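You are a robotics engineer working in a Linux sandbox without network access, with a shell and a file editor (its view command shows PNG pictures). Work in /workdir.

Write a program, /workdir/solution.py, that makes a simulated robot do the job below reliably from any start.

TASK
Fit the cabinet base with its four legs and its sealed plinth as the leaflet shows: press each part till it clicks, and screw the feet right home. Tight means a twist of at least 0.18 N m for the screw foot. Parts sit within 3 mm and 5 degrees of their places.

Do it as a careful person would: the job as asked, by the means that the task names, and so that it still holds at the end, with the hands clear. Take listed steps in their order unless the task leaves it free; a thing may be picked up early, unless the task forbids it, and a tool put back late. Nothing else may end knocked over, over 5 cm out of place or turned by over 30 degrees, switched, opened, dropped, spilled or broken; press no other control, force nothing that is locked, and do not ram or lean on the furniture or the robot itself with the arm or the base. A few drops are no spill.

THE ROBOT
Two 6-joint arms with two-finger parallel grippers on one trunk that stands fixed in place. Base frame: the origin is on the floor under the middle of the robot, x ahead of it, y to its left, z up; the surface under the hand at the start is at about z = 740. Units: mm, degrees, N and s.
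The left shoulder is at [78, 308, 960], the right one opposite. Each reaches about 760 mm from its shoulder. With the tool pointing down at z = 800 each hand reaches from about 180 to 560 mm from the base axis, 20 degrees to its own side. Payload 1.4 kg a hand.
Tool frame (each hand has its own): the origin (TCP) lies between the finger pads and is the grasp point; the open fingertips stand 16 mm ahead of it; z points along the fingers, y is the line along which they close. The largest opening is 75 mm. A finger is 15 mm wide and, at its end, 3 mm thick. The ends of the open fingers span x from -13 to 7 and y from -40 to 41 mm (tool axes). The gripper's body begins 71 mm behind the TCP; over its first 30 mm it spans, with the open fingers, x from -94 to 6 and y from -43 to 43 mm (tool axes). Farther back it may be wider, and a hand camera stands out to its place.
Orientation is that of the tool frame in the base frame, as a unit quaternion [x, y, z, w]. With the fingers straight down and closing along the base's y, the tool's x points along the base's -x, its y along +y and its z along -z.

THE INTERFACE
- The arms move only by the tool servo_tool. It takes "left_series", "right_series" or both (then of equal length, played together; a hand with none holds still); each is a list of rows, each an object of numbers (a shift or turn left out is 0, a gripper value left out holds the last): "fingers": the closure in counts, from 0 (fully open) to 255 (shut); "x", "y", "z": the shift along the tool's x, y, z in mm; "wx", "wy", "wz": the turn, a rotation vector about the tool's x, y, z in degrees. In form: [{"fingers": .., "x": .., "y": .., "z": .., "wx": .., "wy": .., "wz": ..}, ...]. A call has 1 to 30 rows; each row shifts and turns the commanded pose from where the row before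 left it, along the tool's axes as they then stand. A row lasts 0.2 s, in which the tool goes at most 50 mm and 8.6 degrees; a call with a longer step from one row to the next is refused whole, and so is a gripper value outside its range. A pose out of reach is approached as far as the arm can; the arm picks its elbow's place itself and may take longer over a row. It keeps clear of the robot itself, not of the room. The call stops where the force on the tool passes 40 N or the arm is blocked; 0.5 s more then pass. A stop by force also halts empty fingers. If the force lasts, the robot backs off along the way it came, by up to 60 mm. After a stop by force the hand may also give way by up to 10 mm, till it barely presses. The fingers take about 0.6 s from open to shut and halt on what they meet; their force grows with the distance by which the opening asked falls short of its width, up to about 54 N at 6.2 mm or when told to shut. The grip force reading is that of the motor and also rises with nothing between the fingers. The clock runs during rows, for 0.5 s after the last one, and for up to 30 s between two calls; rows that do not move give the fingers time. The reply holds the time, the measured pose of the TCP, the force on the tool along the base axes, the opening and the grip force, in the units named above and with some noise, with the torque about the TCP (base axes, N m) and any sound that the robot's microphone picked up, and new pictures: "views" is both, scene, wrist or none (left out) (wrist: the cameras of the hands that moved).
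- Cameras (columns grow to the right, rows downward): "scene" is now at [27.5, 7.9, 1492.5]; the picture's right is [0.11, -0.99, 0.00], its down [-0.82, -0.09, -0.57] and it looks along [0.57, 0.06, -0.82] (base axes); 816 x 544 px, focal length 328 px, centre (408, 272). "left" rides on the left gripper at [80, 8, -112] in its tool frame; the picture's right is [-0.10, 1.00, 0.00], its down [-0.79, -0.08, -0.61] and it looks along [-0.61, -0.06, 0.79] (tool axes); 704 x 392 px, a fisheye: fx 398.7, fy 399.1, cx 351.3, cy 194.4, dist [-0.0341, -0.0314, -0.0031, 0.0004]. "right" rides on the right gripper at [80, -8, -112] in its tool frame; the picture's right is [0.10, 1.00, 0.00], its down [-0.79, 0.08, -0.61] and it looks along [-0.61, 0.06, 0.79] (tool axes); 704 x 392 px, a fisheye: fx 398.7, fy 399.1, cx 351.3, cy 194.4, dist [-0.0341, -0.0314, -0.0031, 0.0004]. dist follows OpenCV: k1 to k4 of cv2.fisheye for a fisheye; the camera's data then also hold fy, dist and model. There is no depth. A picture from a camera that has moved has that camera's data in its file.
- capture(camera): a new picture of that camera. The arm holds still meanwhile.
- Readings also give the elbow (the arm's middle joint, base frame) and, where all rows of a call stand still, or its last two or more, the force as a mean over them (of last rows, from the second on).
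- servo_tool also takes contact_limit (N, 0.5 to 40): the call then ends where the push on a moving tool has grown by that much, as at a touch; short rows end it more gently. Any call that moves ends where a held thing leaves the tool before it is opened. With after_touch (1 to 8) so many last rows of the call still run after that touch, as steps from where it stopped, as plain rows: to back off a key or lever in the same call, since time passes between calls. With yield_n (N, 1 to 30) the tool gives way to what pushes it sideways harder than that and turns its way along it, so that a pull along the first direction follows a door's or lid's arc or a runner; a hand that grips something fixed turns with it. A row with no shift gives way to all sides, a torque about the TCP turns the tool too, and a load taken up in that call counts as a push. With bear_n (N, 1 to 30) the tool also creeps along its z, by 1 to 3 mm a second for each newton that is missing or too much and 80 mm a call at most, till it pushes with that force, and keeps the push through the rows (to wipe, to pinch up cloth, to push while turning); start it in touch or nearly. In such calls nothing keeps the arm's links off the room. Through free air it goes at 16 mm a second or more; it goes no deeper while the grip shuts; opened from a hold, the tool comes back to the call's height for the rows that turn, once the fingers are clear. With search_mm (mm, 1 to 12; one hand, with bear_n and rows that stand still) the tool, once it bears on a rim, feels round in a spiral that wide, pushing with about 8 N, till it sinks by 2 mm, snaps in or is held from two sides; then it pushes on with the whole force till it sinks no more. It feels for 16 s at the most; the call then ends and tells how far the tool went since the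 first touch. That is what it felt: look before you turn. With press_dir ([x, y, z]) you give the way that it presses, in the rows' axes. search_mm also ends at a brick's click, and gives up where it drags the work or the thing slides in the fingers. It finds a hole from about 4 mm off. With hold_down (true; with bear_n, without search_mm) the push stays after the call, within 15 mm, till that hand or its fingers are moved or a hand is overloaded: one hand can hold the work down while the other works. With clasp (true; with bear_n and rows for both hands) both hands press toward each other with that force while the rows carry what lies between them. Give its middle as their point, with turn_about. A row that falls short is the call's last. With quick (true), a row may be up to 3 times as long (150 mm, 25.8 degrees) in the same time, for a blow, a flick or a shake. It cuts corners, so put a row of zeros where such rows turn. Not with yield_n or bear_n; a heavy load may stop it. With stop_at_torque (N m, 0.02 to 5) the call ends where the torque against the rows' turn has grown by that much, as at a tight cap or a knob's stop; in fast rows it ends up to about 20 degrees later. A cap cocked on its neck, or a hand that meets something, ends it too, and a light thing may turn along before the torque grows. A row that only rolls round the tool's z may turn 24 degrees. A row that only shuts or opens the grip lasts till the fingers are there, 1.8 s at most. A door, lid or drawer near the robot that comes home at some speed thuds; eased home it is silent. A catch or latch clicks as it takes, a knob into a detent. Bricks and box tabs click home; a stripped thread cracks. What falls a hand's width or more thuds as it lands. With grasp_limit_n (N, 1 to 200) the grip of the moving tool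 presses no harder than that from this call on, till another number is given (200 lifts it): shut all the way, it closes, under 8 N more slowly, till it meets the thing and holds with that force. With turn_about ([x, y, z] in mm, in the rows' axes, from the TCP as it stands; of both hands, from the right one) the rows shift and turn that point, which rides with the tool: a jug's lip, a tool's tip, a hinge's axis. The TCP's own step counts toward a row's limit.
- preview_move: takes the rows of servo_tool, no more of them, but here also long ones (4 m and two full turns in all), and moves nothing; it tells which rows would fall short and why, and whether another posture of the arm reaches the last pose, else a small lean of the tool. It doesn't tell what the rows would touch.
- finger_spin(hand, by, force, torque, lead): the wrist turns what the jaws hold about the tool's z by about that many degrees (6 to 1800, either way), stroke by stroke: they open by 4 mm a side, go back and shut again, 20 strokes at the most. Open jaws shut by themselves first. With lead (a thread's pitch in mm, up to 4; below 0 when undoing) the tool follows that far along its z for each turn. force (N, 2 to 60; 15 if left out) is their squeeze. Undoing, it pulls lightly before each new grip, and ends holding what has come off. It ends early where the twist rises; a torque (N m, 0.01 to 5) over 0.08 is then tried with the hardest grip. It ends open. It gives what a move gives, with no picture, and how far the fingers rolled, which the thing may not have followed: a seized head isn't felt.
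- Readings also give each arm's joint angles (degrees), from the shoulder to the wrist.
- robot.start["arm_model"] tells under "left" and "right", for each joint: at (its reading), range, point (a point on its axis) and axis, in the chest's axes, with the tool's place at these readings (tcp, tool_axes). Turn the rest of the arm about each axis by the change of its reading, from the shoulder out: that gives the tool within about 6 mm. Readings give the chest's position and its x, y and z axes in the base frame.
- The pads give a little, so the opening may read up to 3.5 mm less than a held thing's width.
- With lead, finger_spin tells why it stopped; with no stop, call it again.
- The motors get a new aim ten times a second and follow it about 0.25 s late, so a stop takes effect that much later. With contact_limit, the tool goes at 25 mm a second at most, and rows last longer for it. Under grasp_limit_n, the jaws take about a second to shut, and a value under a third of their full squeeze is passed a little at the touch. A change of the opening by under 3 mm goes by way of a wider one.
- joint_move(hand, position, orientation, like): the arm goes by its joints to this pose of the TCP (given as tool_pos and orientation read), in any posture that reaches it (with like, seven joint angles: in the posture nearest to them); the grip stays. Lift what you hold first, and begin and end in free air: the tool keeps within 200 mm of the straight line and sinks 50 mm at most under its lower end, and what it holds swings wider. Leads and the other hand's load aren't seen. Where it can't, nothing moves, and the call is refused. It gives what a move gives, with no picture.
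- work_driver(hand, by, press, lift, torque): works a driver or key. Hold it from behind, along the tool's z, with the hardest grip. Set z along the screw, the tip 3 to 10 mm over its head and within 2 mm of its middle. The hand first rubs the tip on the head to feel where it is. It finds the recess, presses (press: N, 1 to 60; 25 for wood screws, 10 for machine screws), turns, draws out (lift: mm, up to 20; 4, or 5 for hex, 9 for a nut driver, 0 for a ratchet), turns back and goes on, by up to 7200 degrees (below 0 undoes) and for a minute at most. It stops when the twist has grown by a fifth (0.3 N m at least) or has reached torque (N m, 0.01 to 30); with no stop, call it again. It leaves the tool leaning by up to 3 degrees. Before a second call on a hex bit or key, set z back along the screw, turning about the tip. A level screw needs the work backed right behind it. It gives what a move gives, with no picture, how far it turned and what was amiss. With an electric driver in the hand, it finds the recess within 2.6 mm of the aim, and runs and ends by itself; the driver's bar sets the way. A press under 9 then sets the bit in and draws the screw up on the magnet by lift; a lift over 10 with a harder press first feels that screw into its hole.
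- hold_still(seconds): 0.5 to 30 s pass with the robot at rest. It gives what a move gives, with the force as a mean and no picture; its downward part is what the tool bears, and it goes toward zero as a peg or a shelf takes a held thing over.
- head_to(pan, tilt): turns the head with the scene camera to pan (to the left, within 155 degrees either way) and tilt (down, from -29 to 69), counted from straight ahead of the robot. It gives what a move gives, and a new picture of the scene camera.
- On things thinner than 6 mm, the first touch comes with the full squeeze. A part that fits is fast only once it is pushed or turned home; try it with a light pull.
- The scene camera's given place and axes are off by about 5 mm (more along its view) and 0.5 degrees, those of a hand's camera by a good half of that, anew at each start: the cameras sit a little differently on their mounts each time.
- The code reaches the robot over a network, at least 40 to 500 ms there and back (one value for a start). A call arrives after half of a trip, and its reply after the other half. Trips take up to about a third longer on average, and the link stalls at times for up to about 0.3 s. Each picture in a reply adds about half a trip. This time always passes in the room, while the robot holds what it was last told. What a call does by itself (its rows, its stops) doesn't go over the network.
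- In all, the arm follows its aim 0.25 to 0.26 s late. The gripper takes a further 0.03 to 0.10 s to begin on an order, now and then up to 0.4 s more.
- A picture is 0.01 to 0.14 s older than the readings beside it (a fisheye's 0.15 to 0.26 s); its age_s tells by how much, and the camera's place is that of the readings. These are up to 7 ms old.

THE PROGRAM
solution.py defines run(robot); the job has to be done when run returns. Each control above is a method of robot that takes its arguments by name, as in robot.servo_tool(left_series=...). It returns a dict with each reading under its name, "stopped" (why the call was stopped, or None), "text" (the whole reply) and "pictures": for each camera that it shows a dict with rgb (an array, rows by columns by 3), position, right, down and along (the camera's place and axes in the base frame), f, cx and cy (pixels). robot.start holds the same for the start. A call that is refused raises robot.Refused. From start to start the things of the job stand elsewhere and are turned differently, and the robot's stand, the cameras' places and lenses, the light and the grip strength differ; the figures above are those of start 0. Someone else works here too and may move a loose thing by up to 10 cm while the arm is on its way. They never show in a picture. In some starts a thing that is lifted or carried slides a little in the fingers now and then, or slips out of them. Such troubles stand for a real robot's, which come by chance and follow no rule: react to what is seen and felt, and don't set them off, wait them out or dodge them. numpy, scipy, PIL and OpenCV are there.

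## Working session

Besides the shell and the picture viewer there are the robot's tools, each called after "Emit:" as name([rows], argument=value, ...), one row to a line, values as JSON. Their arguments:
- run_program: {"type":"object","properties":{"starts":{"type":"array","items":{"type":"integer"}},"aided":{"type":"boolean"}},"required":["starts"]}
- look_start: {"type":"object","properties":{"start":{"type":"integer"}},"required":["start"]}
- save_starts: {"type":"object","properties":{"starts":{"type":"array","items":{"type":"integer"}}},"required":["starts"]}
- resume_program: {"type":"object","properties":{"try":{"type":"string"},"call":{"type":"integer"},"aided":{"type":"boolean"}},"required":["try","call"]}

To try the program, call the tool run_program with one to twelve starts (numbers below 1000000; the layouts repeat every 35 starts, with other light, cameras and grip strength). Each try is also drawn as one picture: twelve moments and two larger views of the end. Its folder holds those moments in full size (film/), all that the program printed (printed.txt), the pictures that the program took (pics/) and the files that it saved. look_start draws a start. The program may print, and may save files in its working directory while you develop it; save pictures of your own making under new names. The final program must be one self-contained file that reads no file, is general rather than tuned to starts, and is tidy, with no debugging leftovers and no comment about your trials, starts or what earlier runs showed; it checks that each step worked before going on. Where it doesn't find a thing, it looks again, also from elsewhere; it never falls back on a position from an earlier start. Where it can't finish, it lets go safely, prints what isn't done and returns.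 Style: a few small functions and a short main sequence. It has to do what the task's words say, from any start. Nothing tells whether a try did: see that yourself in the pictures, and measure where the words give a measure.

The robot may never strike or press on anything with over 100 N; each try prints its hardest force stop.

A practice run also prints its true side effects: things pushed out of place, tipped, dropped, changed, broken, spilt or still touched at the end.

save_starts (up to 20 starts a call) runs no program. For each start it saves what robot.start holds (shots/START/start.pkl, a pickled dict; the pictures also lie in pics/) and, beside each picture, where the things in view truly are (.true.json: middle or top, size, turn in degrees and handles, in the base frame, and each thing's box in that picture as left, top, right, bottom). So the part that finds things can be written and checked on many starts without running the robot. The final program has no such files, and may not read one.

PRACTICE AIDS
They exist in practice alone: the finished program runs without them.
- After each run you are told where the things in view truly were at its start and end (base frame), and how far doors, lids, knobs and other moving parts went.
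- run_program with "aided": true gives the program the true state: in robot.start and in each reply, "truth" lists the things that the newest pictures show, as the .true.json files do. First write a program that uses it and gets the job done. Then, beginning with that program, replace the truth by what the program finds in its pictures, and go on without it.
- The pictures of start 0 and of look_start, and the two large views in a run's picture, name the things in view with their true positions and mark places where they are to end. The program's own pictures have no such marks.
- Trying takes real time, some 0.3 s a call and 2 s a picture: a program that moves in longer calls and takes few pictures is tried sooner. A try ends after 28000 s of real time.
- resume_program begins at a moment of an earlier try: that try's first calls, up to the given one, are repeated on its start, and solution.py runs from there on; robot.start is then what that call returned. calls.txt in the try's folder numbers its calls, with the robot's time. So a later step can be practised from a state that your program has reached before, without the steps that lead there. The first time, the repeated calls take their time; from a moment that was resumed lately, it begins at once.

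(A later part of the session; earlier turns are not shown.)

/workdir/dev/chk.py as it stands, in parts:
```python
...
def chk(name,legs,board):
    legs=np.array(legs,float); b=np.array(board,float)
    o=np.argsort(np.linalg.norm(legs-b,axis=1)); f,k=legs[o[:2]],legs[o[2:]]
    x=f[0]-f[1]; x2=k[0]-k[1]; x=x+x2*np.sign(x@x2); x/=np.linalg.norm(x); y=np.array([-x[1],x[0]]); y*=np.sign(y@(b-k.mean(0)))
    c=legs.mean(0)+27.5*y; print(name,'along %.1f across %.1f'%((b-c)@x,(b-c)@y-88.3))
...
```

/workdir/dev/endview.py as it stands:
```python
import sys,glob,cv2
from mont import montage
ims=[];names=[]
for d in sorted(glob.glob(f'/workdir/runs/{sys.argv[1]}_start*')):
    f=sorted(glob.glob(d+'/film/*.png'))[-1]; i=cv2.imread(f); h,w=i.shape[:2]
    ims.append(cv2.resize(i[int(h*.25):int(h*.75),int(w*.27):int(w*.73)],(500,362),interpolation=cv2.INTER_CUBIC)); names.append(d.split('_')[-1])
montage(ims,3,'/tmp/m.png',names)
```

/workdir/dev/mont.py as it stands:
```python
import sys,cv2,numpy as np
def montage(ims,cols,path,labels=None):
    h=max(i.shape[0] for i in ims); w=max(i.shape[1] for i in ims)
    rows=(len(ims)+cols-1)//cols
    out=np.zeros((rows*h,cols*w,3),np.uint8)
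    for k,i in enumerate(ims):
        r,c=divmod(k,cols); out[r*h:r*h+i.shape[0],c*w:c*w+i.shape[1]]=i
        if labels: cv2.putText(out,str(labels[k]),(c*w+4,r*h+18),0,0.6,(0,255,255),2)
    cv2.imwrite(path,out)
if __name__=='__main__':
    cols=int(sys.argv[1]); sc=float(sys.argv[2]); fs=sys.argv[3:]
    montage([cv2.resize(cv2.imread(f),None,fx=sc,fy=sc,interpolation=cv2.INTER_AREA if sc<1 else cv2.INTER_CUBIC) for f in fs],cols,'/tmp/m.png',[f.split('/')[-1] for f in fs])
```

Emit:
run_program(starts=[127,128,129,130,131,132,133,134,135,136,137,138])

```text
start 127: the program ran to its end; ended at 1709 s after 838 calls; force stops 0; side effects: none; picture: runs/036_start127/film.png
truly, at the start (base frame, mm): cabinet base panel middle [380.0, -87.0, 749.0], turned -91.0 degrees; plinth clip middle [462.0, 134.0, 773.0], turned 80.0 degrees; plinth clip middle [441.0, -304.0, 773.0], turned 124.0 degrees; plinth board middle [432.0, -503.0, 792.0], turned 168.0 degrees; leg socket middle [415.0, 381.0, 757.0], turned -22.0 degrees; leg tube middle [275.0, 130.0, 786.0], turned -90.0 degrees; screw foot middle [435.0, 215.0, 762.0], turned -90.0 degrees; leg socket middle [259.0, -395.0, 771.0], turned -90.0 degrees; leg tube middle [259.0, -310.0, 786.0], turned -90.0 degrees; screw foot middle [419.0, -394.0, 762.0], turned -90.0 degrees; leg socket middle [335.0, 275.0, 760.0], turned -13.0 degrees; leg tube middle [639.0, 224.0, 758.0], turned 88.0 degrees; screw foot middle [572.0, 152.0, 760.0], turned -83.0 degrees; leg socket middle [339.0, -395.0, 771.0], turned -90.0 degrees; leg tube middle [339.0, -310.0, 786.0], turned -90.0 degrees; screw foot middle [564.0, -358.0, 758.0], turned 146.0 degrees
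truly, at the end (base frame, mm): cabinet base panel middle [381.0, -85.0, 749.0], turned -91.0 degrees; plinth clip middle [437.0, 28.0, 794.0], turned -92.0 degrees; plinth clip middle [432.0, -202.0, 794.0], turned -92.0 degrees; plinth board middle [468.0, -87.0, 804.0], turned -92.0 degrees; leg socket middle [284.0, 32.0, 765.0], turned -98.0 degrees; leg tube middle [284.0, 32.0, 803.0], turned -92.0 degrees; screw foot middle [284.0, 32.0, 840.0], turned -110.0 degrees; leg socket middle [423.0, -201.0, 765.0], turned -91.0 degrees; leg tube middle [278.0, -198.0, 803.0], turned -31.0 degrees; screw foot middle [278.0, -198.0, 840.0], turned -35.0 degrees; leg socket middle [429.0, 29.0, 765.0], turned -135.0 degrees; leg tube middle [429.0, 29.0, 803.0], turned 168.0 degrees; screw foot middle [423.0, -201.0, 840.0], turned -40.0 degrees; leg socket middle [278.0, -198.0, 765.0], turned -16.0 degrees; leg tube middle [423.0, -201.0, 803.0], turned -76.0 degrees; screw foot middle [429.0, 29.0, 840.0], turned -139.0 degrees
The legs and the plinth are fitted.

start 128: the program ran to its end; ended at 1979 s after 946 calls; force stops 0; side effects: none; picture: runs/036_start128/film.png
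truly, at the start (base frame, mm): cabinet base panel middle [422.0, -43.0, 749.0], turned 90.0 degrees; plinth clip middle [512.0, 184.0, 773.0], turned 80.0 degrees; plinth clip middle [568.0, -281.0, 773.0], turned 114.0 degrees; plinth board middle [444.0, -446.0, 792.0], turned -177.0 degrees; leg socket middle [398.0, 173.0, 771.0], turned 102.0 degrees; leg tube middle [325.0, 180.0, 786.0], turned -90.0 degrees; screw foot middle [468.0, 459.0, 759.0], turned 123.0 degrees; leg socket middle [473.0, -547.0, 757.0], turned -77.0 degrees; leg tube middle [368.0, -279.0, 786.0], turned -89.0 degrees; screw foot middle [374.0, -575.0, 759.0], turned 126.0 degrees; leg socket middle [573.0, 333.0, 758.0], turned 73.0 degrees; leg tube middle [651.0, -18.0, 779.0], turned -113.0 degrees; screw foot middle [623.0, 242.0, 760.0], turned 140.0 degrees; leg socket middle [449.0, -363.0, 771.0], turned -89.0 degrees; leg tube middle [448.0, -278.0, 786.0], turned -89.0 degrees; screw foot middle [609.0, -361.0, 762.0], turned -89.0 degrees
truly, at the end (base frame, mm): cabinet base panel middle [423.0, -41.0, 749.0], turned 89.0 degrees; plinth clip middle [373.0, 76.0, 794.0], turned 88.0 degrees; plinth clip middle [367.0, -154.0, 794.0], turned 88.0 degrees; plinth board middle [336.0, -38.0, 804.0], turned 89.0 degrees; leg socket middle [381.0, 76.0, 765.0], turned 86.0 degrees; leg tube middle [381.0, 76.0, 803.0], turned -106.0 degrees; screw foot middle [381.0, 76.0, 840.0], turned 85.0 degrees; leg socket middle [521.0, -158.0, 765.0], turned -48.0 degrees; leg tube middle [376.0, -154.0, 803.0], turned -61.0 degrees; screw foot middle [376.0, -154.0, 840.0], turned -163.0 degrees; leg socket middle [526.0, 72.0, 765.0], turned 67.0 degrees; leg tube middle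 [526.0, 72.0, 803.0], turned -144.0 degrees; screw foot middle [526.0, 72.0, 840.0], turned 145.0 degrees; leg socket middle [376.0, -154.0, 765.0], turned -61.0 degrees; leg tube middle [521.0, -158.0, 803.0], turned -76.0 degrees; screw foot middle [521.0, -158.0, 840.0], turned -50.0 degrees
Setback: a plinth board is not quite home
The legs and the plinth are fitted.

start 129: the program ran to its end; ended at 1746 s after 818 calls; force stops 0; side effects: none; picture: runs/036_start129/film.png
truly, at the start (base frame, mm): cabinet base panel middle [309.0, -42.0, 749.0], turned -94.0 degrees; plinth clip middle [373.0, 181.0, 773.0], turned -161.0 degrees; plinth clip middle [362.0, -291.0, 773.0], turned -32.0 degrees; plinth board middle [315.0, -480.0, 792.0], turned 171.0 degrees; leg socket middle [531.0, 437.0, 758.0], turned 3.0 degrees; leg tube middle [225.0, 180.0, 786.0], turned -90.0 degrees; screw foot middle [385.0, 265.0, 762.0], turned -90.0 degrees; leg socket middle [220.0, -373.0, 771.0], turned -89.0 degrees; leg tube middle [219.0, -288.0, 786.0], turned -89.0 degrees; screw foot middle [564.0, -354.0, 759.0], turned 91.0 degrees; leg socket middle [337.0, 406.0, 758.0], turned 139.0 degrees; leg tube middle [587.0, 248.0, 779.0], turned 87.0 degrees; screw foot middle [525.0, 68.0, 759.0], turned -154.0 degrees; leg socket middle [300.0, -371.0, 771.0], turned -89.0 degrees; leg tube middle [299.0, -286.0, 786.0], turned -89.0 degrees; screw foot middle [460.0, -368.0, 762.0], turned -89.0 degrees
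truly, at the end (base frame, mm): cabinet base panel middle [337.0, -34.0, 749.0], turned -99.0 degrees; plinth clip middle [407.0, 71.0, 794.0], turned -99.0 degrees; plinth clip middle [371.0, -156.0, 794.0], turned -98.0 degrees; plinth board middle [423.0, -48.0, 804.0], turned -99.0 degrees; leg socket middle [256.0, 94.0, 765.0], turned -171.0 degrees; leg tube middle [256.0, 94.0, 803.0], turned -98.0 degrees; screw foot middle [256.0, 94.0, 840.0], turned -117.0 degrees; leg socket middle [220.0, -133.0, 765.0], turned -36.0 degrees; leg tube middle [220.0, -133.0, 803.0], turned -82.0 degrees; screw foot middle [364.0, -155.0, 840.0], turned 137.0 degrees; leg socket middle [399.0, 72.0, 765.0], turned 70.0 degrees; leg tube middle [399.0, 72.0, 803.0], turned 48.0 degrees; screw foot middle [399.0, 72.0, 840.0], turned -140.0 degrees; leg socket middle [364.0, -155.0, 765.0], turned -53.0 degrees; leg tube middle [364.0, -155.0, 803.0], turned -67.0 degrees; screw foot middle [220.0, -133.0, 840.0], turned -57.0 degrees
The legs and the plinth are fitted.

start 130: the program ran to its end; ended at 2103 s after 1205 calls; force stops 0; side effects: none; picture: runs/036_start130/film.png
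truly, at the start (base frame, mm): cabinet base panel middle [517.0, -25.0, 749.0], turned -1.0 degrees; plinth clip middle [567.0, 294.0, 773.0], turned 157.0 degrees; plinth clip middle [559.0, -242.0, 773.0], turned -124.0 degrees; plinth board middle [475.0, -410.0, 792.0], turned -175.0 degrees; leg socket middle [441.0, 146.0, 758.0], turned 16.0 degrees; leg tube middle [398.0, 234.0, 786.0], turned -91.0 degrees; screw foot middle [424.0, 501.0, 759.0], turned 104.0 degrees; leg socket middle [412.0, -229.0, 771.0], turned 112.0 degrees; leg tube middle [558.0, -534.0, 779.0], turned 80.0 degrees; screw foot middle [565.0, -319.0, 762.0], turned -90.0 degrees; leg socket middle [495.0, 390.0, 758.0], turned -109.0 degrees; leg tube middle [592.0, 483.0, 779.0], turned 65.0 degrees; screw foot middle [540.0, 184.0, 760.0], turned 5.0 degrees; leg socket middle [485.0, -318.0, 771.0], turned -90.0 degrees; leg tube middle [485.0, -233.0, 786.0], turned -90.0 degrees; screw foot middle [645.0, -320.0, 762.0], turned -90.0 degrees
truly, at the end (base frame, mm): cabinet base panel middle [443.0, -29.0, 749.0], turned -2.0 degrees; plinth clip middle [331.0, 27.0, 794.0], turned -4.0 degrees; plinth clip middle [561.0, 21.0, 794.0], turned -4.0 degrees; plinth board middle [447.0, 59.0, 804.0], turned -2.0 degrees; leg socket middle [330.0, 19.0, 765.0], turned -10.0 degrees; leg tube middle [330.0, 19.0, 803.0], turned -122.0 degrees; screw foot middle [330.0, 19.0, 840.0], turned 32.0 degrees; leg socket middle [326.0, -126.0, 765.0], turned 126.0 degrees; leg tube middle [556.0, -132.0, 803.0], turned 109.0 degrees; screw foot middle [326.0, -126.0, 840.0], turned -36.0 degrees; leg socket middle [560.0, 13.0, 765.0], turned -95.0 degrees; leg tube middle [560.0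, 13.0, 803.0], turned 17.0 degrees; screw foot middle [560.0, 13.0, 840.0], turned -5.0 degrees; leg socket middle [556.0, -132.0, 765.0], turned -77.0 degrees; leg tube middle [326.0, -126.0, 803.0], turned -77.0 degrees; screw foot middle [556.0, -132.0, 840.0], turned -51.0 degrees
Setback: a plinth clip is not quite home
Setback: a sealing strip is not quite home
Setback: a sealing strip is not quite home
The legs and the plinth are fitted.

start 131: the program ran to its end; ended at 1681 s after 813 calls; force stops 0; side effects: none; picture: runs/036_start131/film.png
truly, at the start (base frame, mm): cabinet base panel middle [369.0, -45.0, 749.0], turned -90.0 degrees; plinth clip middle [391.0, 181.0, 773.0], turned -27.0 degrees; plinth clip middle [456.0, -268.0, 773.0], turned -100.0 degrees; plinth board middle [422.0, -474.0, 792.0], turned -179.0 degrees; leg socket middle [574.0, 379.0, 758.0], turned 179.0 degrees; leg tube middle [238.0, 185.0, 786.0], turned -90.0 degrees; screw foot middle [398.0, 270.0, 762.0], turned -90.0 degrees; leg socket middle [256.0, -356.0, 771.0], turned -88.0 degrees; leg tube middle [253.0, -271.0, 786.0], turned -88.0 degrees; screw foot middle [424.0, -595.0, 759.0], turned -5.0 degrees; leg socket middle [531.0, 134.0, 760.0], turned -149.0 degrees; leg tube middle [423.0, 503.0, 779.0], turned -56.0 degrees; screw foot middle [478.0, 270.0, 762.0], turned -90.0 degrees; leg socket middle [336.0, -353.0, 771.0], turned -88.0 degrees; leg tube middle [332.0, -268.0, 786.0], turned -88.0 degrees; screw foot middle [660.0, -338.0, 759.0], turned 115.0 degrees
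truly, at the end (base frame, mm): cabinet base panel middle [369.0, -46.0, 749.0], turned -90.0 degrees; plinth clip middle [422.0, 69.0, 794.0], turned -90.0 degrees; plinth clip middle [422.0, -161.0, 794.0], turned -90.0 degrees; plinth board middle [456.0, -46.0, 804.0], turned -90.0 degrees; leg socket middle [269.0, -161.0, 765.0], turned 89.0 degrees; leg tube middle [413.0, 69.0, 803.0], turned -74.0 degrees; screw foot middle [268.0, 69.0, 840.0], turned -108.0 degrees; leg socket middle [268.0, 69.0, 765.0], turned 3.0 degrees; leg tube middle [414.0, -161.0, 803.0], turned -102.0 degrees; screw foot middle [269.0, -161.0, 840.0], turned 79.0 degrees; leg socket middle [413.0, 69.0, 765.0], turned 169.0 degrees; leg tube middle [268.0, 69.0, 803.0], turned -130.0 degrees; screw foot middle [413.0, 69.0, 840.0], turned -108.0 degrees; leg socket middle [414.0, -161.0, 765.0], turned -57.0 degrees; leg tube middle [269.0, -161.0, 803.0], turned -73.0 degrees; screw foot middle [414.0, -161.0, 840.0], turned 168.0 degrees
Setback: the panel is not where it was
The legs and the plinth are fitted.

start 132: the program ran to its end; ended at 1783 s after 940 calls; force stops 0; side effects: none; picture: runs/036_start132/film.png
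truly, at the start (base frame, mm): cabinet base panel middle [455.0, -50.0, 749.0], turned -90.0 degrees; plinth clip middle [314.0, 268.0, 773.0], turned 58.0 degrees; plinth clip middle [538.0, -285.0, 773.0], turned -102.0 degrees; plinth board middle [488.0, -493.0, 792.0], turned -172.0 degrees; leg socket middle [627.0, 175.0, 760.0], turned -34.0 degrees; leg tube middle [325.0, 180.0, 786.0], turned -90.0 degrees; screw foot middle [485.0, 265.0, 762.0], turned -90.0 degrees; leg socket middle [285.0, -207.0, 758.0], turned -61.0 degrees; leg tube middle [335.0, -280.0, 786.0], turned -90.0 degrees; screw foot middle [635.0, -22.0, 759.0], turned -2.0 degrees; leg socket middle [423.0, 123.0, 768.0], turned 74.0 degrees; leg tube middle [643.0, 250.0, 779.0], turned -172.0 degrees; screw foot middle [543.0, 493.0, 759.0], turned 178.0 degrees; leg socket middle [613.0, -209.0, 758.0], turned 15.0 degrees; leg tube middle [699.0, -273.0, 779.0], turned -78.0 degrees; screw foot middle [575.0, -366.0, 762.0], turned -90.0 degrees
truly, at the end (base frame, mm): cabinet base panel middle [443.0, -50.0, 749.0], turned -92.0 degrees; plinth clip middle [501.0, 63.0, 794.0], turned -92.0 degrees; plinth clip middle [492.0, -167.0, 794.0], turned -92.0 degrees; plinth board middle [530.0, -53.0, 804.0], turned -92.0 degrees; leg socket middle [484.0, -166.0, 765.0], turned -163.0 degrees; leg tube middle [348.0, 68.0, 803.0], turned -93.0 degrees; screw foot middle [348.0, 68.0, 840.0], turned -126.0 degrees; leg socket middle [339.0, -161.0, 765.0], turned -109.0 degrees; leg tube middle [339.0, -161.0, 803.0], turned -62.0 degrees; screw foot middle [484.0, -166.0, 840.0], turned 10.0 degrees; leg socket middle [348.0, 68.0, 765.0], turned 72.0 degrees; leg tube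 middle [493.0, 63.0, 803.0], turned 171.0 degrees; screw foot middle [492.0, 63.0, 840.0], turned 137.0 degrees; leg socket middle [493.0, 63.0, 765.0], turned 37.0 degrees; leg tube middle [484.0, -166.0, 803.0], turned -65.0 degrees; screw foot middle [339.0, -161.0, 840.0], turned -36.0 degrees
Setback: the plinth clip is not where it was
Setback: a sealing strip is not quite home
The legs and the plinth are fitted.

start 133: the program ran to its end; ended at 1810 s after 923 calls; force stops 0; side effects: none; picture: runs/036_start133/film.png
truly, at the start (base frame, mm): cabinet base panel middle [463.0, -6.0, 749.0], turned -180.0 degrees; plinth clip middle [534.0, 227.0, 773.0], turned 57.0 degrees; plinth clip middle [496.0, -204.0, 773.0], turned -103.0 degrees; plinth board middle [472.0, -405.0, 792.0], turned 175.0 degrees; leg socket middle [312.0, 380.0, 758.0], turned -16.0 degrees; leg tube middle [385.0, 146.0, 769.0], turned -170.0 degrees; screw foot middle [470.0, 309.0, 762.0], turned -92.0 degrees; leg socket middle [434.0, -500.0, 757.0], turned 79.0 degrees; leg tube middle [293.0, -198.0, 786.0], turned -91.0 degrees; screw foot middle [683.0, -331.0, 759.0], turned -171.0 degrees; leg socket middle [573.0, 372.0, 758.0], turned 145.0 degrees; leg tube middle [462.0, 521.0, 779.0], turned 159.0 degrees; screw foot middle [679.0, 267.0, 759.0], turned -95.0 degrees; leg socket middle [372.0, -283.0, 771.0], turned -91.0 degrees; leg tube middle [373.0, -198.0, 786.0], turned -91.0 degrees; screw foot middle [532.0, -285.0, 762.0], turned -91.0 degrees
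truly, at the end (base frame, mm): cabinet base panel middle [458.0, -3.0, 749.0], turned 179.0 degrees; plinth clip middle [342.0, -56.0, 794.0], turned 179.0 degrees; plinth clip middle [572.0, -59.0, 794.0], turned 179.0 degrees; plinth board middle [457.0, -91.0, 804.0], turned 179.0 degrees; leg socket middle [344.0, 98.0, 765.0], turned -63.0 degrees; leg tube middle [572.0, -50.0, 803.0], turned -103.0 degrees; screw foot middle [344.0, 98.0, 840.0], turned -117.0 degrees; leg socket middle [572.0, -50.0, 765.0], turned 124.0 degrees; leg tube middle [342.0, -47.0, 803.0], turned -76.0 degrees; screw foot middle [572.0, -50.0, 840.0], turned -133.0 degrees; leg socket middle [574.0, 95.0, 765.0], turned -149.0 degrees; leg tube middle [574.0, 95.0, 803.0], turned 113.0 degrees; screw foot middle [574.0, 95.0, 840.0], turned -102.0 degrees; leg socket middle [342.0, -47.0, 765.0], turned -46.0 degrees; leg tube middle [344.0, 98.0, 803.0], turned -46.0 degrees; screw foot middle [342.0, -47.0, 840.0], turned -109.0 degrees
Setback: the panel is not where it was
The legs and the plinth are fitted.

start 134: the program ran to its end; ended at 1879 s after 783 calls; force stops 0; side effects: none; picture: runs/036_start134/film.png
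truly, at the start (base frame, mm): cabinet base panel middle [436.0, 5.0, 749.0], turned -93.0 degrees; plinth clip middle [512.0, 234.0, 773.0], turned 80.0 degrees; plinth clip middle [519.0, -239.0, 773.0], turned -66.0 degrees; plinth board middle [503.0, -519.0, 786.0], turned -13.0 degrees; leg socket middle [519.0, 386.0, 757.0], turned -24.0 degrees; leg tube middle [325.0, 230.0, 786.0], turned -90.0 degrees; screw foot middle [485.0, 315.0, 762.0], turned -90.0 degrees; leg socket middle [289.0, -313.0, 771.0], turned -89.0 degrees; leg tube middle [287.0, -228.0, 786.0], turned -89.0 degrees; screw foot middle [634.0, -128.0, 759.0], turned 160.0 degrees; leg socket middle [633.0, 209.0, 757.0], turned 13.0 degrees; leg tube middle [405.0, 230.0, 786.0], turned -90.0 degrees; screw foot middle [623.0, 307.0, 760.0], turned -154.0 degrees; leg socket middle [369.0, -311.0, 771.0], turned -89.0 degrees; leg tube middle [367.0, -226.0, 786.0], turned -89.0 degrees; screw foot middle [772.0, -226.0, 759.0], turned -69.0 degrees
truly, at the end (base frame, mm): cabinet base panel middle [435.0, 5.0, 749.0], turned -93.0 degrees; plinth clip middle [494.0, 117.0, 794.0], turned -93.0 degrees; plinth clip middle [483.0, -113.0, 794.0], turned -90.0 degrees; plinth board middle [503.0, -519.0, 786.0], turned -13.0 degrees; leg socket middle [341.0, 124.0, 765.0], turned -47.0 degrees; leg tube middle [341.0, 124.0, 803.0], turned -108.0 degrees; screw foot middle [485.0, 315.0, 762.0], turned -90.0 degrees; leg socket middle [330.0, -106.0, 765.0], turned -62.0 degrees; leg tube middle [330.0, -106.0, 803.0], turned -78.0 degrees; screw foot middle [624.0, -121.0, 759.0], turned 135.0 degrees; leg socket middle [486.0, 117.0, 765.0], turned -124.0 degrees; leg tube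 middle [486.0, 117.0, 803.0], turned -93.0 degrees; screw foot middle [623.0, 307.0, 760.0], turned -154.0 degrees; leg socket middle [475.0, -112.0, 765.0], turned -106.0 degrees; leg tube middle [475.0, -112.0, 803.0], turned -77.0 degrees; screw foot middle [813.0, -201.0, 758.0], turned 77.0 degrees
Setback: a plinth clip is not quite home
Setback: the screw foot is not where it was
Setback: the screw foot is not where it was
Setback: the screw foot is not where it was
Setback: the screw foot is not where it was
Setback: the screw foot is not where it was
Setback: the screw foot is not where it was
Setback: the screw foot is not where it was
Setback: the screw foot is not where it was
Setback: the screw foot is not where it was
Setback: the screw foot is not where it was
Setback: the screw foot is not where it was
Setback: the screw foot is not where it was
Setback: the screw foot is not where it was
Setback: the screw foot is not where it was
Setback: the screw foot is not where it was
Setback: the screw foot is not where it was
Setback: the screw foot is not where it was
Setback: the screw foot is not where it was
Setback: the screw foot is not where it was
Not done: screw foot, plinth board, sealing strip

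start 135: the program ran to its end; ended at 2027 s after 898 calls; force stops 0; side effects: none; picture: runs/036_start135/film.png
truly, at the start (base frame, mm): cabinet base panel middle [432.0, -264.0, 749.0], turned -89.0 degrees; plinth clip middle [503.0, -27.0, 773.0], turned -156.0 degrees; plinth clip middle [540.0, -490.0, 773.0], turned -155.0 degrees; plinth board middle [445.0, -660.0, 792.0], turned -180.0 degrees; leg socket middle [266.0, -227.0, 758.0], turned -83.0 degrees; leg tube middle [538.0, 169.0, 779.0], turned -130.0 degrees; screw foot middle [488.0, 56.0, 762.0], turned -88.0 degrees; leg socket middle [417.0, -442.0, 769.0], turned 141.0 degrees; leg tube middle [306.0, -497.0, 786.0], turned -89.0 degrees; screw foot middle [467.0, -579.0, 762.0], turned -89.0 degrees; leg socket middle [593.0, 231.0, 758.0], turned -4.0 degrees; leg tube middle [309.0, 144.0, 779.0], turned 54.0 degrees; screw foot middle [403.0, 115.0, 760.0], turned 173.0 degrees; leg socket middle [387.0, -580.0, 771.0], turned -89.0 degrees; leg tube middle [554.0, -735.0, 779.0], turned -89.0 degrees; screw foot middle [653.0, -547.0, 759.0], turned -120.0 degrees
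truly, at the end (base frame, mm): cabinet base panel middle [430.0, -265.0, 749.0], turned -89.0 degrees; plinth clip middle [482.0, -149.0, 794.0], turned -87.0 degrees; plinth clip middle [486.0, -378.0, 794.0], turned -86.0 degrees; plinth board middle [518.0, -262.0, 804.0], turned -89.0 degrees; leg socket middle [332.0, -382.0, 765.0], turned -69.0 degrees; leg tube middle [329.0, -152.0, 803.0], turned -174.0 degrees; screw foot middle [329.0, -152.0, 840.0], turned -77.0 degrees; leg socket middle [329.0, -152.0, 765.0], turned -173.0 degrees; leg tube middle [332.0, -382.0, 803.0], turned -58.0 degrees; screw foot middle [332.0, -382.0, 840.0], turned -160.0 degrees; leg socket middle [474.0, -149.0, 765.0], turned -13.0 degrees; leg tube middle [477.0, -379.0, 803.0], turned -21.0 degrees; screw foot middle [477.0, -379.0, 840.0], turned 102.0 degrees; leg socket middle [477.0, -379.0, 765.0], turned -103.0 degrees; leg tube middle [474.0, -149.0, 803.0], turned -73.0 degrees; screw foot middle [474.0, -149.0, 840.0], turned -55.0 degrees
Setback: a sealing strip is not quite home
The legs and the plinth are fitted.

start 136: the program ran to its end; ended at 1969 s after 871 calls; force stops 0; side effects: none; picture: runs/036_start136/film.png
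truly, at the start (base frame, mm): cabinet base panel middle [420.0, -10.0, 749.0], turned -89.0 degrees; plinth clip middle [462.0, 242.0, 773.0], turned -71.0 degrees; plinth clip middle [586.0, -233.0, 773.0], turned 144.0 degrees; plinth board middle [431.0, -492.0, 786.0], turned -4.0 degrees; leg socket middle [596.0, 220.0, 757.0], turned -3.0 degrees; leg tube middle [236.0, 119.0, 779.0], turned 85.0 degrees; screw foot middle [545.0, 316.0, 760.0], turned 8.0 degrees; leg socket middle [262.0, -420.0, 757.0], turned 177.0 degrees; leg tube middle [334.0, -248.0, 786.0], turned -86.0 degrees; screw foot middle [499.0, -323.0, 762.0], turned -86.0 degrees; leg socket middle [467.0, 438.0, 758.0], turned 151.0 degrees; leg tube middle [325.0, 238.0, 786.0], turned -91.0 degrees; screw foot middle [309.0, 480.0, 759.0], turned -16.0 degrees; leg socket middle [420.0, -328.0, 771.0], turned -86.0 degrees; leg tube middle [414.0, -243.0, 786.0], turned -86.0 degrees; screw foot middle [597.0, -381.0, 758.0], turned 34.0 degrees
truly, at the end (base frame, mm): cabinet base panel middle [421.0, -10.0, 749.0], turned -89.0 degrees; plinth clip middle [472.0, 106.0, 794.0], turned -89.0 degrees; plinth clip middle [477.0, -124.0, 794.0], turned -89.0 degrees; plinth board middle [508.0, -9.0, 804.0], turned -89.0 degrees; leg socket middle [464.0, 106.0, 765.0], turned -16.0 degrees; leg tube middle [319.0, 103.0, 803.0], turned 86.0 degrees; screw foot middle [464.0, 106.0, 840.0], turned -2.0 degrees; leg socket middle [324.0, -127.0, 765.0], turned 148.0 degrees; leg tube middle [324.0, -127.0, 803.0], turned -58.0 degrees; screw foot middle [469.0, -124.0, 840.0], turned -63.0 degrees; leg socket middle [319.0, 103.0, 765.0], turned 76.0 degrees; leg tube middle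 [464.0, 106.0, 803.0], turned -44.0 degrees; screw foot middle [319.0, 103.0, 840.0], turned -85.0 degrees; leg socket middle [469.0, -124.0, 765.0], turned -86.0 degrees; leg tube middle [469.0, -124.0, 803.0], turned -70.0 degrees; screw foot middle [324.0, -127.0, 840.0], turned 177.0 degrees
Setback: the screw foot sits badly in the fingers
The legs and the plinth are fitted.

start 137: the program ran to its end; ended at 1790 s after 886 calls; force stops 0; side effects: none; picture: runs/036_start137/film.png
truly, at the start (base frame, mm): cabinet base panel middle [308.0, -64.0, 749.0], turned -88.0 degrees; plinth clip middle [451.0, 191.0, 773.0], turned -27.0 degrees; plinth clip middle [365.0, -284.0, 773.0], turned -125.0 degrees; plinth board middle [409.0, -458.0, 792.0], turned -179.0 degrees; leg socket middle [338.0, 319.0, 760.0], turned -177.0 degrees; leg tube middle [542.0, 197.0, 779.0], turned 112.0 degrees; screw foot middle [221.0, 458.0, 759.0], turned 21.0 degrees; leg socket middle [208.0, -372.0, 771.0], turned -90.0 degrees; leg tube middle [546.0, -272.0, 779.0], turned -32.0 degrees; screw foot middle [332.0, -567.0, 759.0], turned -32.0 degrees; leg socket middle [424.0, 318.0, 765.0], turned -11.0 degrees; leg tube middle [282.0, 178.0, 786.0], turned -94.0 degrees; screw foot middle [632.0, 220.0, 759.0], turned 97.0 degrees; leg socket middle [288.0, -373.0, 771.0], turned -90.0 degrees; leg tube middle [289.0, -288.0, 786.0], turned -90.0 degrees; screw foot middle [535.0, -198.0, 759.0], turned 175.0 degrees
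truly, at the end (base frame, mm): cabinet base panel middle [314.0, -64.0, 749.0], turned -89.0 degrees; plinth clip middle [366.0, 52.0, 794.0], turned -91.0 degrees; plinth clip middle [369.0, -178.0, 794.0], turned -89.0 degrees; plinth board middle [401.0, -62.0, 804.0], turned -89.0 degrees; leg socket middle [357.0, 52.0, 765.0], turned 53.0 degrees; leg tube middle [357.0, 52.0, 803.0], turned 83.0 degrees; screw foot middle [357.0, 52.0, 840.0], turned -32.0 degrees; leg socket middle [216.0, -181.0, 765.0], turned -60.0 degrees; leg tube middle [361.0, -178.0, 803.0], turned -16.0 degrees; screw foot middle [216.0, -181.0, 840.0], turned 12.0 degrees; leg socket middle [212.0, 49.0, 765.0], turned 21.0 degrees; leg tube middle [212.0, 49.0, 803.0], turned -109.0 degrees; screw foot middle [361.0, -178.0, 840.0], turned 58.0 degrees; leg socket middle [361.0, -178.0, 765.0], turned -74.0 degrees; leg tube middle [216.0, -181.0, 803.0], turned -29.0 degrees; screw foot middle [212.0, 49.0, 840.0], turned 106.0 degrees
The legs and the plinth are fitted.

start 138: the program ran to its end; ended at 1880 s after 888 calls; force stops 0; side effects: none; picture: runs/036_start138/film.png
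truly, at the start (base frame, mm): cabinet base panel middle [392.0, -18.0, 749.0], turned -90.0 degrees; plinth clip middle [430.0, 220.0, 773.0], turned 83.0 degrees; plinth clip middle [451.0, -240.0, 773.0], turned -142.0 degrees; plinth board middle [444.0, -447.0, 792.0], turned 168.0 degrees; leg socket middle [275.0, 379.0, 758.0], turned 126.0 degrees; leg tube middle [244.0, 206.0, 786.0], turned -87.0 degrees; screw foot middle [433.0, 540.0, 759.0], turned 138.0 degrees; leg socket middle [275.0, -315.0, 771.0], turned -90.0 degrees; leg tube middle [275.0, -230.0, 786.0], turned -90.0 degrees; screw foot middle [435.0, -315.0, 762.0], turned -90.0 degrees; leg socket middle [500.0, 392.0, 758.0], turned 130.0 degrees; leg tube middle [324.0, 210.0, 786.0], turned -87.0 degrees; screw foot middle [591.0, 153.0, 759.0], turned 64.0 degrees; leg socket middle [355.0, -315.0, 771.0], turned -90.0 degrees; leg tube middle [604.0, -187.0, 779.0], turned -11.0 degrees; screw foot middle [568.0, -332.0, 760.0], turned -130.0 degrees
truly, at the end (base frame, mm): cabinet base panel middle [392.0, -19.0, 749.0], turned -90.0 degrees; plinth clip middle [446.0, 97.0, 794.0], turned -90.0 degrees; plinth clip middle [446.0, -133.0, 794.0], turned -90.0 degrees; plinth board middle [480.0, -17.0, 804.0], turned -90.0 degrees; leg socket middle [292.0, 96.0, 765.0], turned 30.0 degrees; leg tube middle [292.0, 96.0, 803.0], turned -87.0 degrees; screw foot middle [292.0, 96.0, 840.0], turned 87.0 degrees; leg socket middle [293.0, -134.0, 765.0], turned -45.0 degrees; leg tube middle [293.0, -134.0, 803.0], turned -75.0 degrees; screw foot middle [293.0, -134.0, 840.0], turned -34.0 degrees; leg socket middle [437.0, 97.0, 765.0], turned 82.0 degrees; leg tube middle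 [437.0, 97.0, 803.0], turned -72.0 degrees; screw foot middle [437.0, 97.0, 840.0], turned 79.0 degrees; leg socket middle [438.0, -133.0, 765.0], turned -60.0 degrees; leg tube middle [438.0, -133.0, 803.0], turned 4.0 degrees; screw foot middle [438.0, -133.0, 840.0], turned -78.0 degrees
Setback: a sealing strip is not quite home
The legs and the plinth are fitted.
```

```bash
cd /workdir/dev; cat chk.py; python3 - <<'E'
from chk import *
chk('127',[(284,32),(423,-201),(278,-198),(429,29)],(468,-87))
chk('128',[(381,76),(521,-158),(376,-154),(526,72)],(336,-38))
chk('129',[(256,94),(220,-133),(364,-155),(399,72)],(423,-48))
chk('130',[(330,19),(326,-126),(556,-132),(560,13)],(447,59))
chk('131',[(269,-161),(413,69),(268,69),(414,-161)],(456,-46))
chk('132',[(484,-166),(348,68),(339,-161),(493,63)],(530,-53))
chk('133',[(344,98),(572,-50),(342,-47),(574,95)],(457,-91))
chk('135',[(332,-382),(329,-152),(474,-149),(477,-379)],(518,-262))
chk('136',[(464,106),(319,103),(324,-127),(469,-124)],(508,-9))
chk('137',[(357,52),(216,-181),(361,-178),(212,49)],(401,-62))
chk('138',[(292,96),(293,-134),(437,97),(438,-133)],(480,-17))
E
python3 endview.py 036
```

```text
import numpy as np,sys
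# start: front-left hole, front-right hole, back holes (any order), board middle
def chk(name,legs,board):
    legs=np.array(legs,float); b=np.array(board,float)
    o=np.argsort(np.linalg.norm(legs-b,axis=1)); f,k=legs[o[:2]],legs[o[2:]]
    x=f[0]-f[1]; x2=k[0]-k[1]; x=x+x2*np.sign(x@x2); x/=np.linalg.norm(x); y=np.array([-x[1],x[0]]); y*=np.sign(y@(b-k.mean(0)))
    c=legs.mean(0)+27.5*y; print(name,'along %.1f across %.1f'%((b-c)@x,(b-c)@y-88.3))
if __name__=='__main__':
  chk(105,[(535,20),(311,-31),(343,-173),(567,-122)],(414,37))
  chk(106,[(228,62),(226,-168),(371,-169),(373,61)],(414,-54))
  chk(107,[(268,81),(287,-148),(431,-137),(412,93)],(465,-18))
  chk(108,[(370,64),(225,58),(233,-171),(378,-166)],(418,-49))
  chk(109,[(511,3),(367,19),(485,-225),(341,-209)],(540,-116))
  chk(110,[(457,173),(313,156),(339,-72),(483,-56)],(513,63))
  chk(111,[(347,122),(343,-108),(492,119),(487,-111)],(532,2))
  chk(113,[(404,75),(259,67),(270,-162),(415,-155)],(451,-38))
  chk(114,[(311,63),(328,-167),(455,74),(473,-156)],(507,-37))
  chk(115,[(393,78),(248,70),(405.7,-152),(261,-160)],(443,-34))
  chk(116,[(368,24),(232,-212),(377,-206),(223,18)],(416,-89))
127 along 0.5 across -1.3
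128 along 0.5 across -0.8
129 along -0.2 across -1.2
130 along 1.0 across -0.2
131 along 0.5 across -0.8
132 along 0.5 across -1.7
133 along 0.5 across -0.8
135 along 2.0 across -0.8
136 along 1.0 across -1.8
137 along 0.5 across -1.3
138 along 1.0 across -0.8
```

View /tmp/m.png

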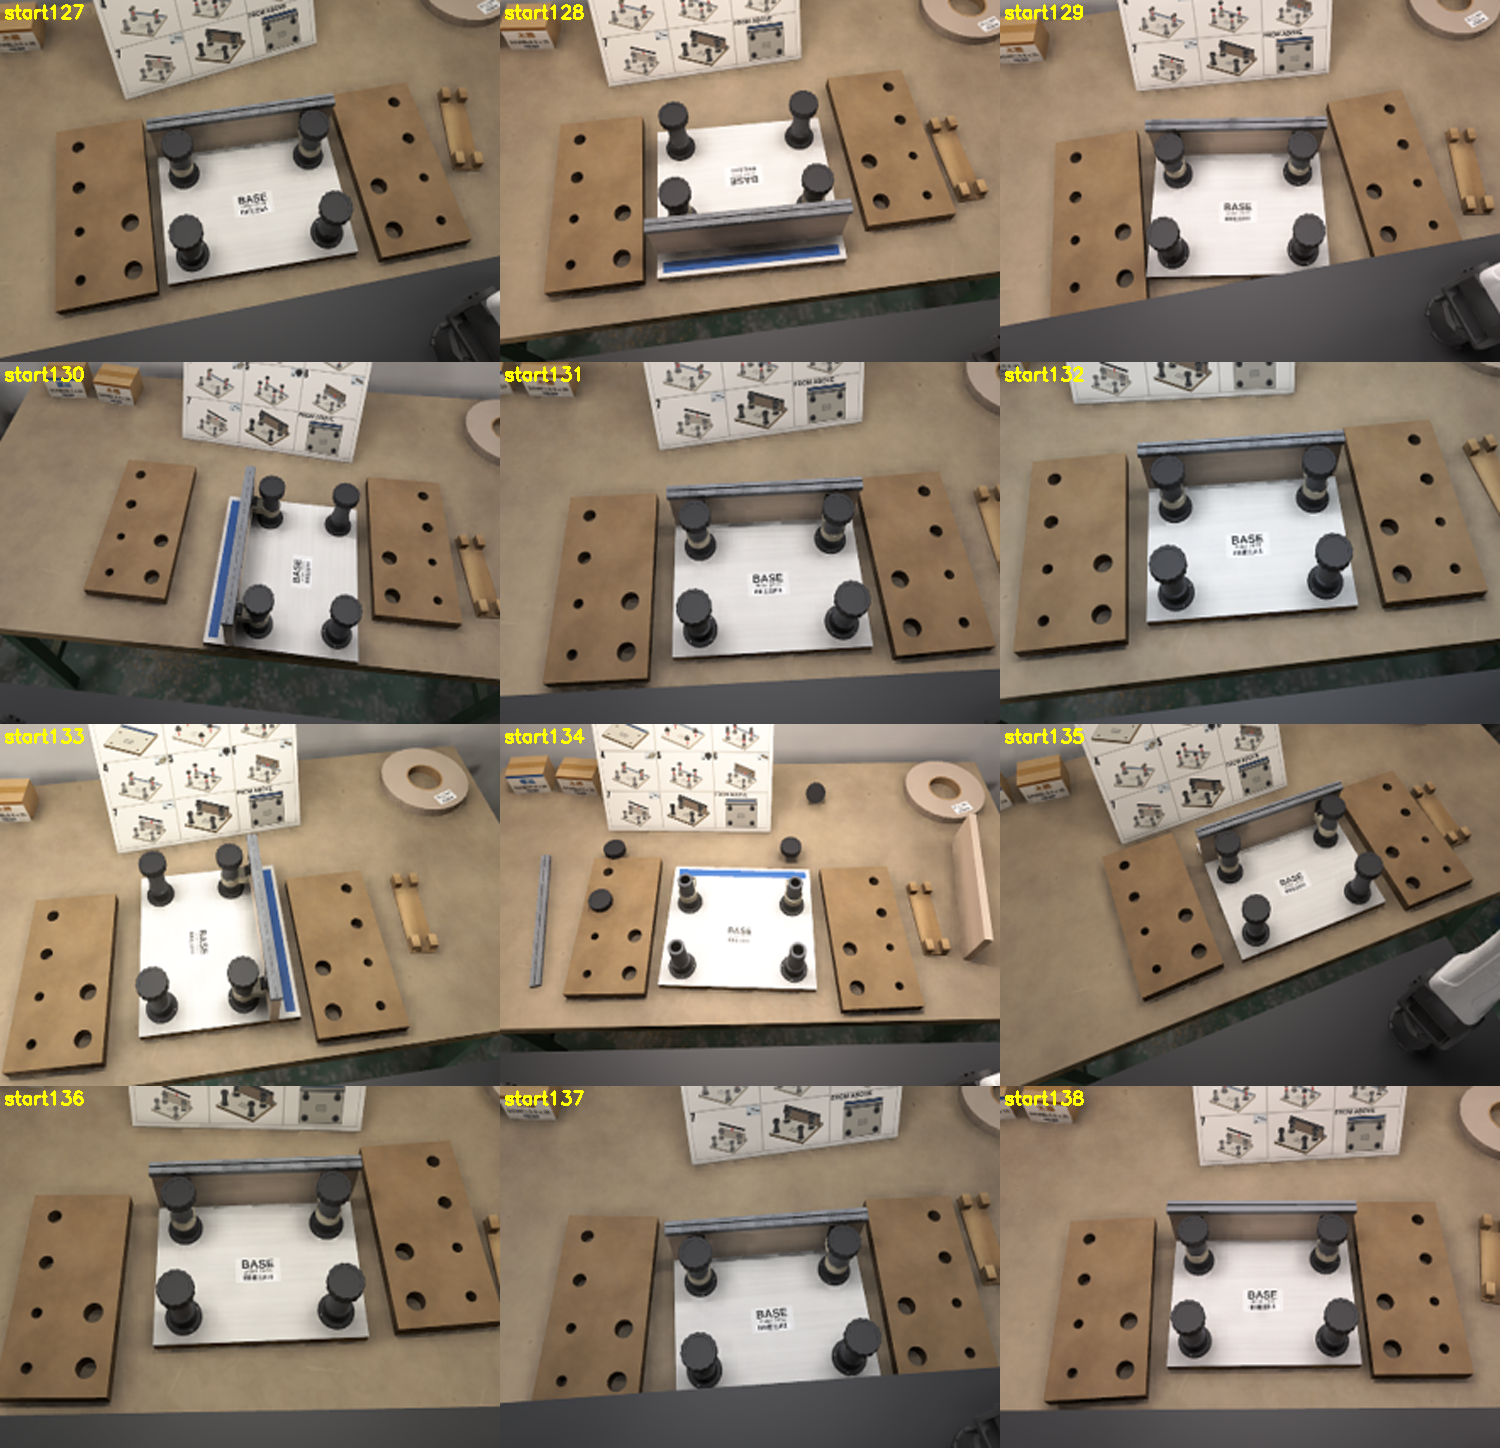

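View /workdir/runs/036_start134/film.png

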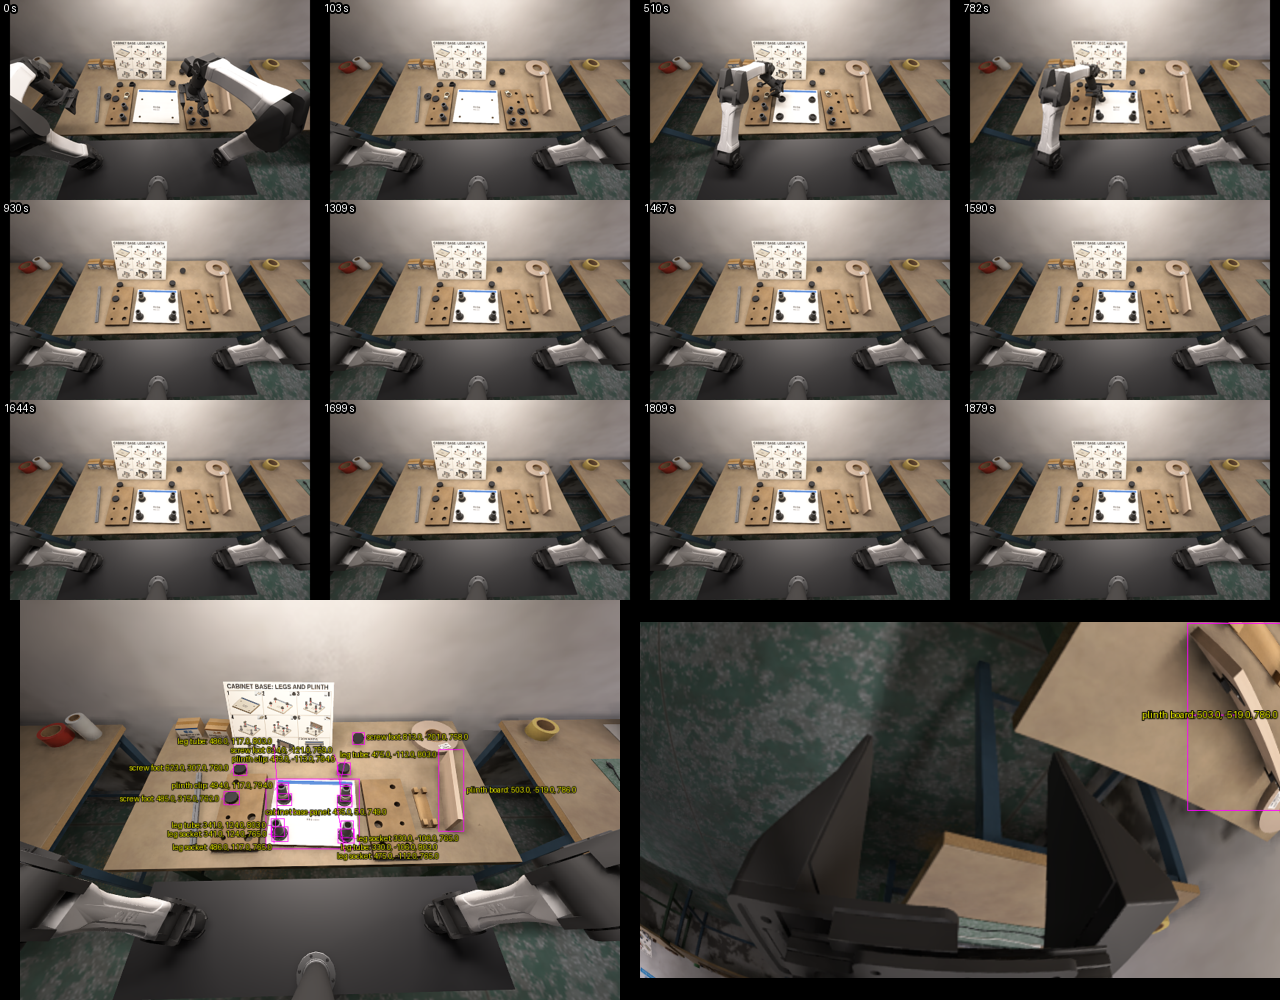

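```bash
cd /workdir; awk '$2>840 && $2<1130' runs/036_start134/calls.txt | awk '{printf "%s:%s:%s ", $1,$2,substr($4,1,3)}'; echo; ls runs/036_start134/pics/*.png | sed 's/.*\///' | sort -n | sed -n 95,175p | tr '\n' ' '; cat dev/scn2.py; grep -n "drag\|fetch" runs/0[23]*_start{29,64,99}/log.txt | cut -c1-200
```

```text
392:844.1:ser 393:844.9:ser 394:844.9:cap 395:851.0:ser 396:851.0:cap 397:858.0:ser 398:859.6:ser 399:860.0:cap 400:866.6:ser 401:866.7:cap 402:869.7:ser 403:869.8:cap 404:872.5:ser 405:872.6:cap 406:878.4:ser 407:878.5:cap 408:882.6:ser 409:882.7:cap 410:889.3:ser 411:907.4:ser 412:908.3:ser 413:910.7:ser 414:915.1:ser 415:917.7:ser 416:918.4:ser 417:919.2:ser 418:920.4:ser 419:921.5:ser 420:923.3:ser 421:929.8:ser 422:929.9:cap 423:930.1:cap 424:930.4:cap 425:931.0:cap 426:931.6:cap 427:938.4:ser 428:939.1:ser 429:939.2:cap 430:945.0:ser 431:945.1:cap 432:951.9:ser 433:953.4:ser 434:953.9:cap 435:960.6:ser 436:960.6:cap 437:964.4:ser 438:964.5:cap 439:969.3:ser 440:969.5:cap 441:973.4:ser 442:973.5:cap 443:976.9:ser 444:977.0:cap 445:983.8:ser 446:985.1:ser 447:985.2:cap 448:989.6:ser 449:989.7:cap 450:995.6:ser 451:1009.6:ser 452:1009.7:cap 453:1012.0:ser 454:1014.0:ser 455:1015.4:ser 456:1016.4:ser 457:1017.1:ser 458:1017.9:ser 459:1019.1:ser 460:1020.2:ser 461:1022.0:ser 462:1028.6:ser 463:1028.7:cap 464:1028.9:cap 465:1029.2:cap 466:1029.8:cap 467:1030.7:cap 468:1037.5:ser 469:1038.2:ser 470:1038.3:cap 471:1044.1:ser 472:1044.2:cap 473:1051.0:ser 474:1052.6:ser 475:1053.1:cap 476:1059.8:ser 477:1059.8:cap 478:1062.8:ser 479:1062.9:cap 480:1068.7:ser 481:1068.8:cap 482:1071.6:ser 483:1071.7:cap 484:1075.1:ser 485:1075.2:cap 486:1076.7:ser 487:1076.8:cap 488:1082.6:ser 489:1082.7:cap 490:1088.6:ser 491:1109.6:ser 492:1110.4:ser 493:1113.2:ser 494:1117.5:ser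 495:1119.9:ser 496:1120.7:ser 497:1121.4:ser 498:1122.6:ser 499:1123.8:ser 500:1125.5:ser 
338_right.png 347_scene.png 349_right.png 355_right.png 357_right.png 360_right.png 370_right.png 378_scene.png 380_left.png 383_right.png 384_left.png 385_scene.png 388_left.png 396_left.png 399_left.png 401_left.png 412_left.png 413_scene.png 427_scene.png 428_scene.png 429_right.png 430_left.png 433_left.png 435_left.png 438_right.png 440_right.png 442_right.png 444_right.png 446_right.png 449_right.png 463_scene.png 464_scene.png 465_right.png 466_right.png 467_left.png 470_left.png 472_left.png 475_right.png 477_right.png 479_right.png 481_right.png 483_right.png 485_right.png 489_right.png 491_right.png 494_right.png 505_scene.png 506_scene.png 507_right.png 508_right.png 509_left.png 512_left.png 514_left.png 517_right.png 519_right.png 521_right.png 523_right.png 525_right.png 527_right.png 529_right.png 531_right.png 545_scene.png 546_scene.png 547_right.png 548_right.png 549_left.png 552_left.png 554_left.png 557_right.png 559_right.png 561_right.png 563_right.png 565_right.png 567_right.png 569_right.png 571_right.png 585_scene.png 586_scene.png 587_right.png 588_right.png 589_left.png import sys,cv2
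from mont import montage
R=sys.argv[2]; ims=[]
for n in sys.argv[3:]:
    ims.append(cv2.resize(cv2.imread(f'/workdir/runs/{R}/pics/{n}_scene.png')[130:420,130:670],None,fx=.98,fy=.98,interpolation=cv2.INTER_CUBIC))
montage(ims,int(sys.argv[1]),'/tmp/m.png',sys.argv[3:])
runs/026_start29/log.txt:238:[400] 6 ['run', 'work', 'fit_next', 'put_in', 'regrip', 'fetch']
runs/026_start29/log.txt:243:[415] fetch 1.0052631578947369 1 right [-13.7 122.8  -7.9 -20.9   0.   21.8] 57.45557265048535
runs/026_start29/log.txt:247:[421] 8 ['run', 'work', 'fit_next', 'put_in', 'regrip', 'fetch', 'pick_up', 'take_hold']
runs/027_start29/log.txt:258:[401] drag 0 52 -90
runs/027_start29/log.txt:260:[407] 6 ['run', 'work', 'fit_next', 'put_in', 'regrip', 'fetch']
runs/027_start29/log.txt:271:[423] drag 0 60 -90
runs/027_start29/log.txt:273:[428] 6 ['run', 'work', 'fit_next', 'put_in', 'regrip', 'fetch']
runs/027_start29/log.txt:283:[443] drag 0 60 -90
runs/027_start29/log.txt:285:[447] 6 ['run', 'work', 'fit_next', 'put_in', 'regrip', 'fetch']
runs/027_start29/log.txt:295:[462] drag 0 56 -90
runs/027_start29/log.txt:297:[466] 6 ['run', 'work', 'fit_next', 'put_in', 'regrip', 'fetch']
runs/027_start29/log.txt:314:[489] fetch 0.5 1 right [  -6.3 -173.1    0.6    3.8    0.    28.3] 53.29913912163151
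runs/027_start29/log.txt:317:[491] 8 ['run', 'work', 'fit_next', 'put_in', 'regrip', 'fetch', 'pick_up', 'look_again']
runs/027_start29/log.txt:327:[508] fetch 0.5 2 right [ -1.4 167.1  -0.1   0.8   0.   29.2] 61.2404952363903
runs/030_start64/log.txt:244:[399] drag 44 -90
runs/030_start64/log.txt:246:[405] 6 ['run', 'work', 'fit_next', 'put_in', 'regrip', 'fetch']grep: runs/0[23]*_start99/log.txt: No such file or directory
```

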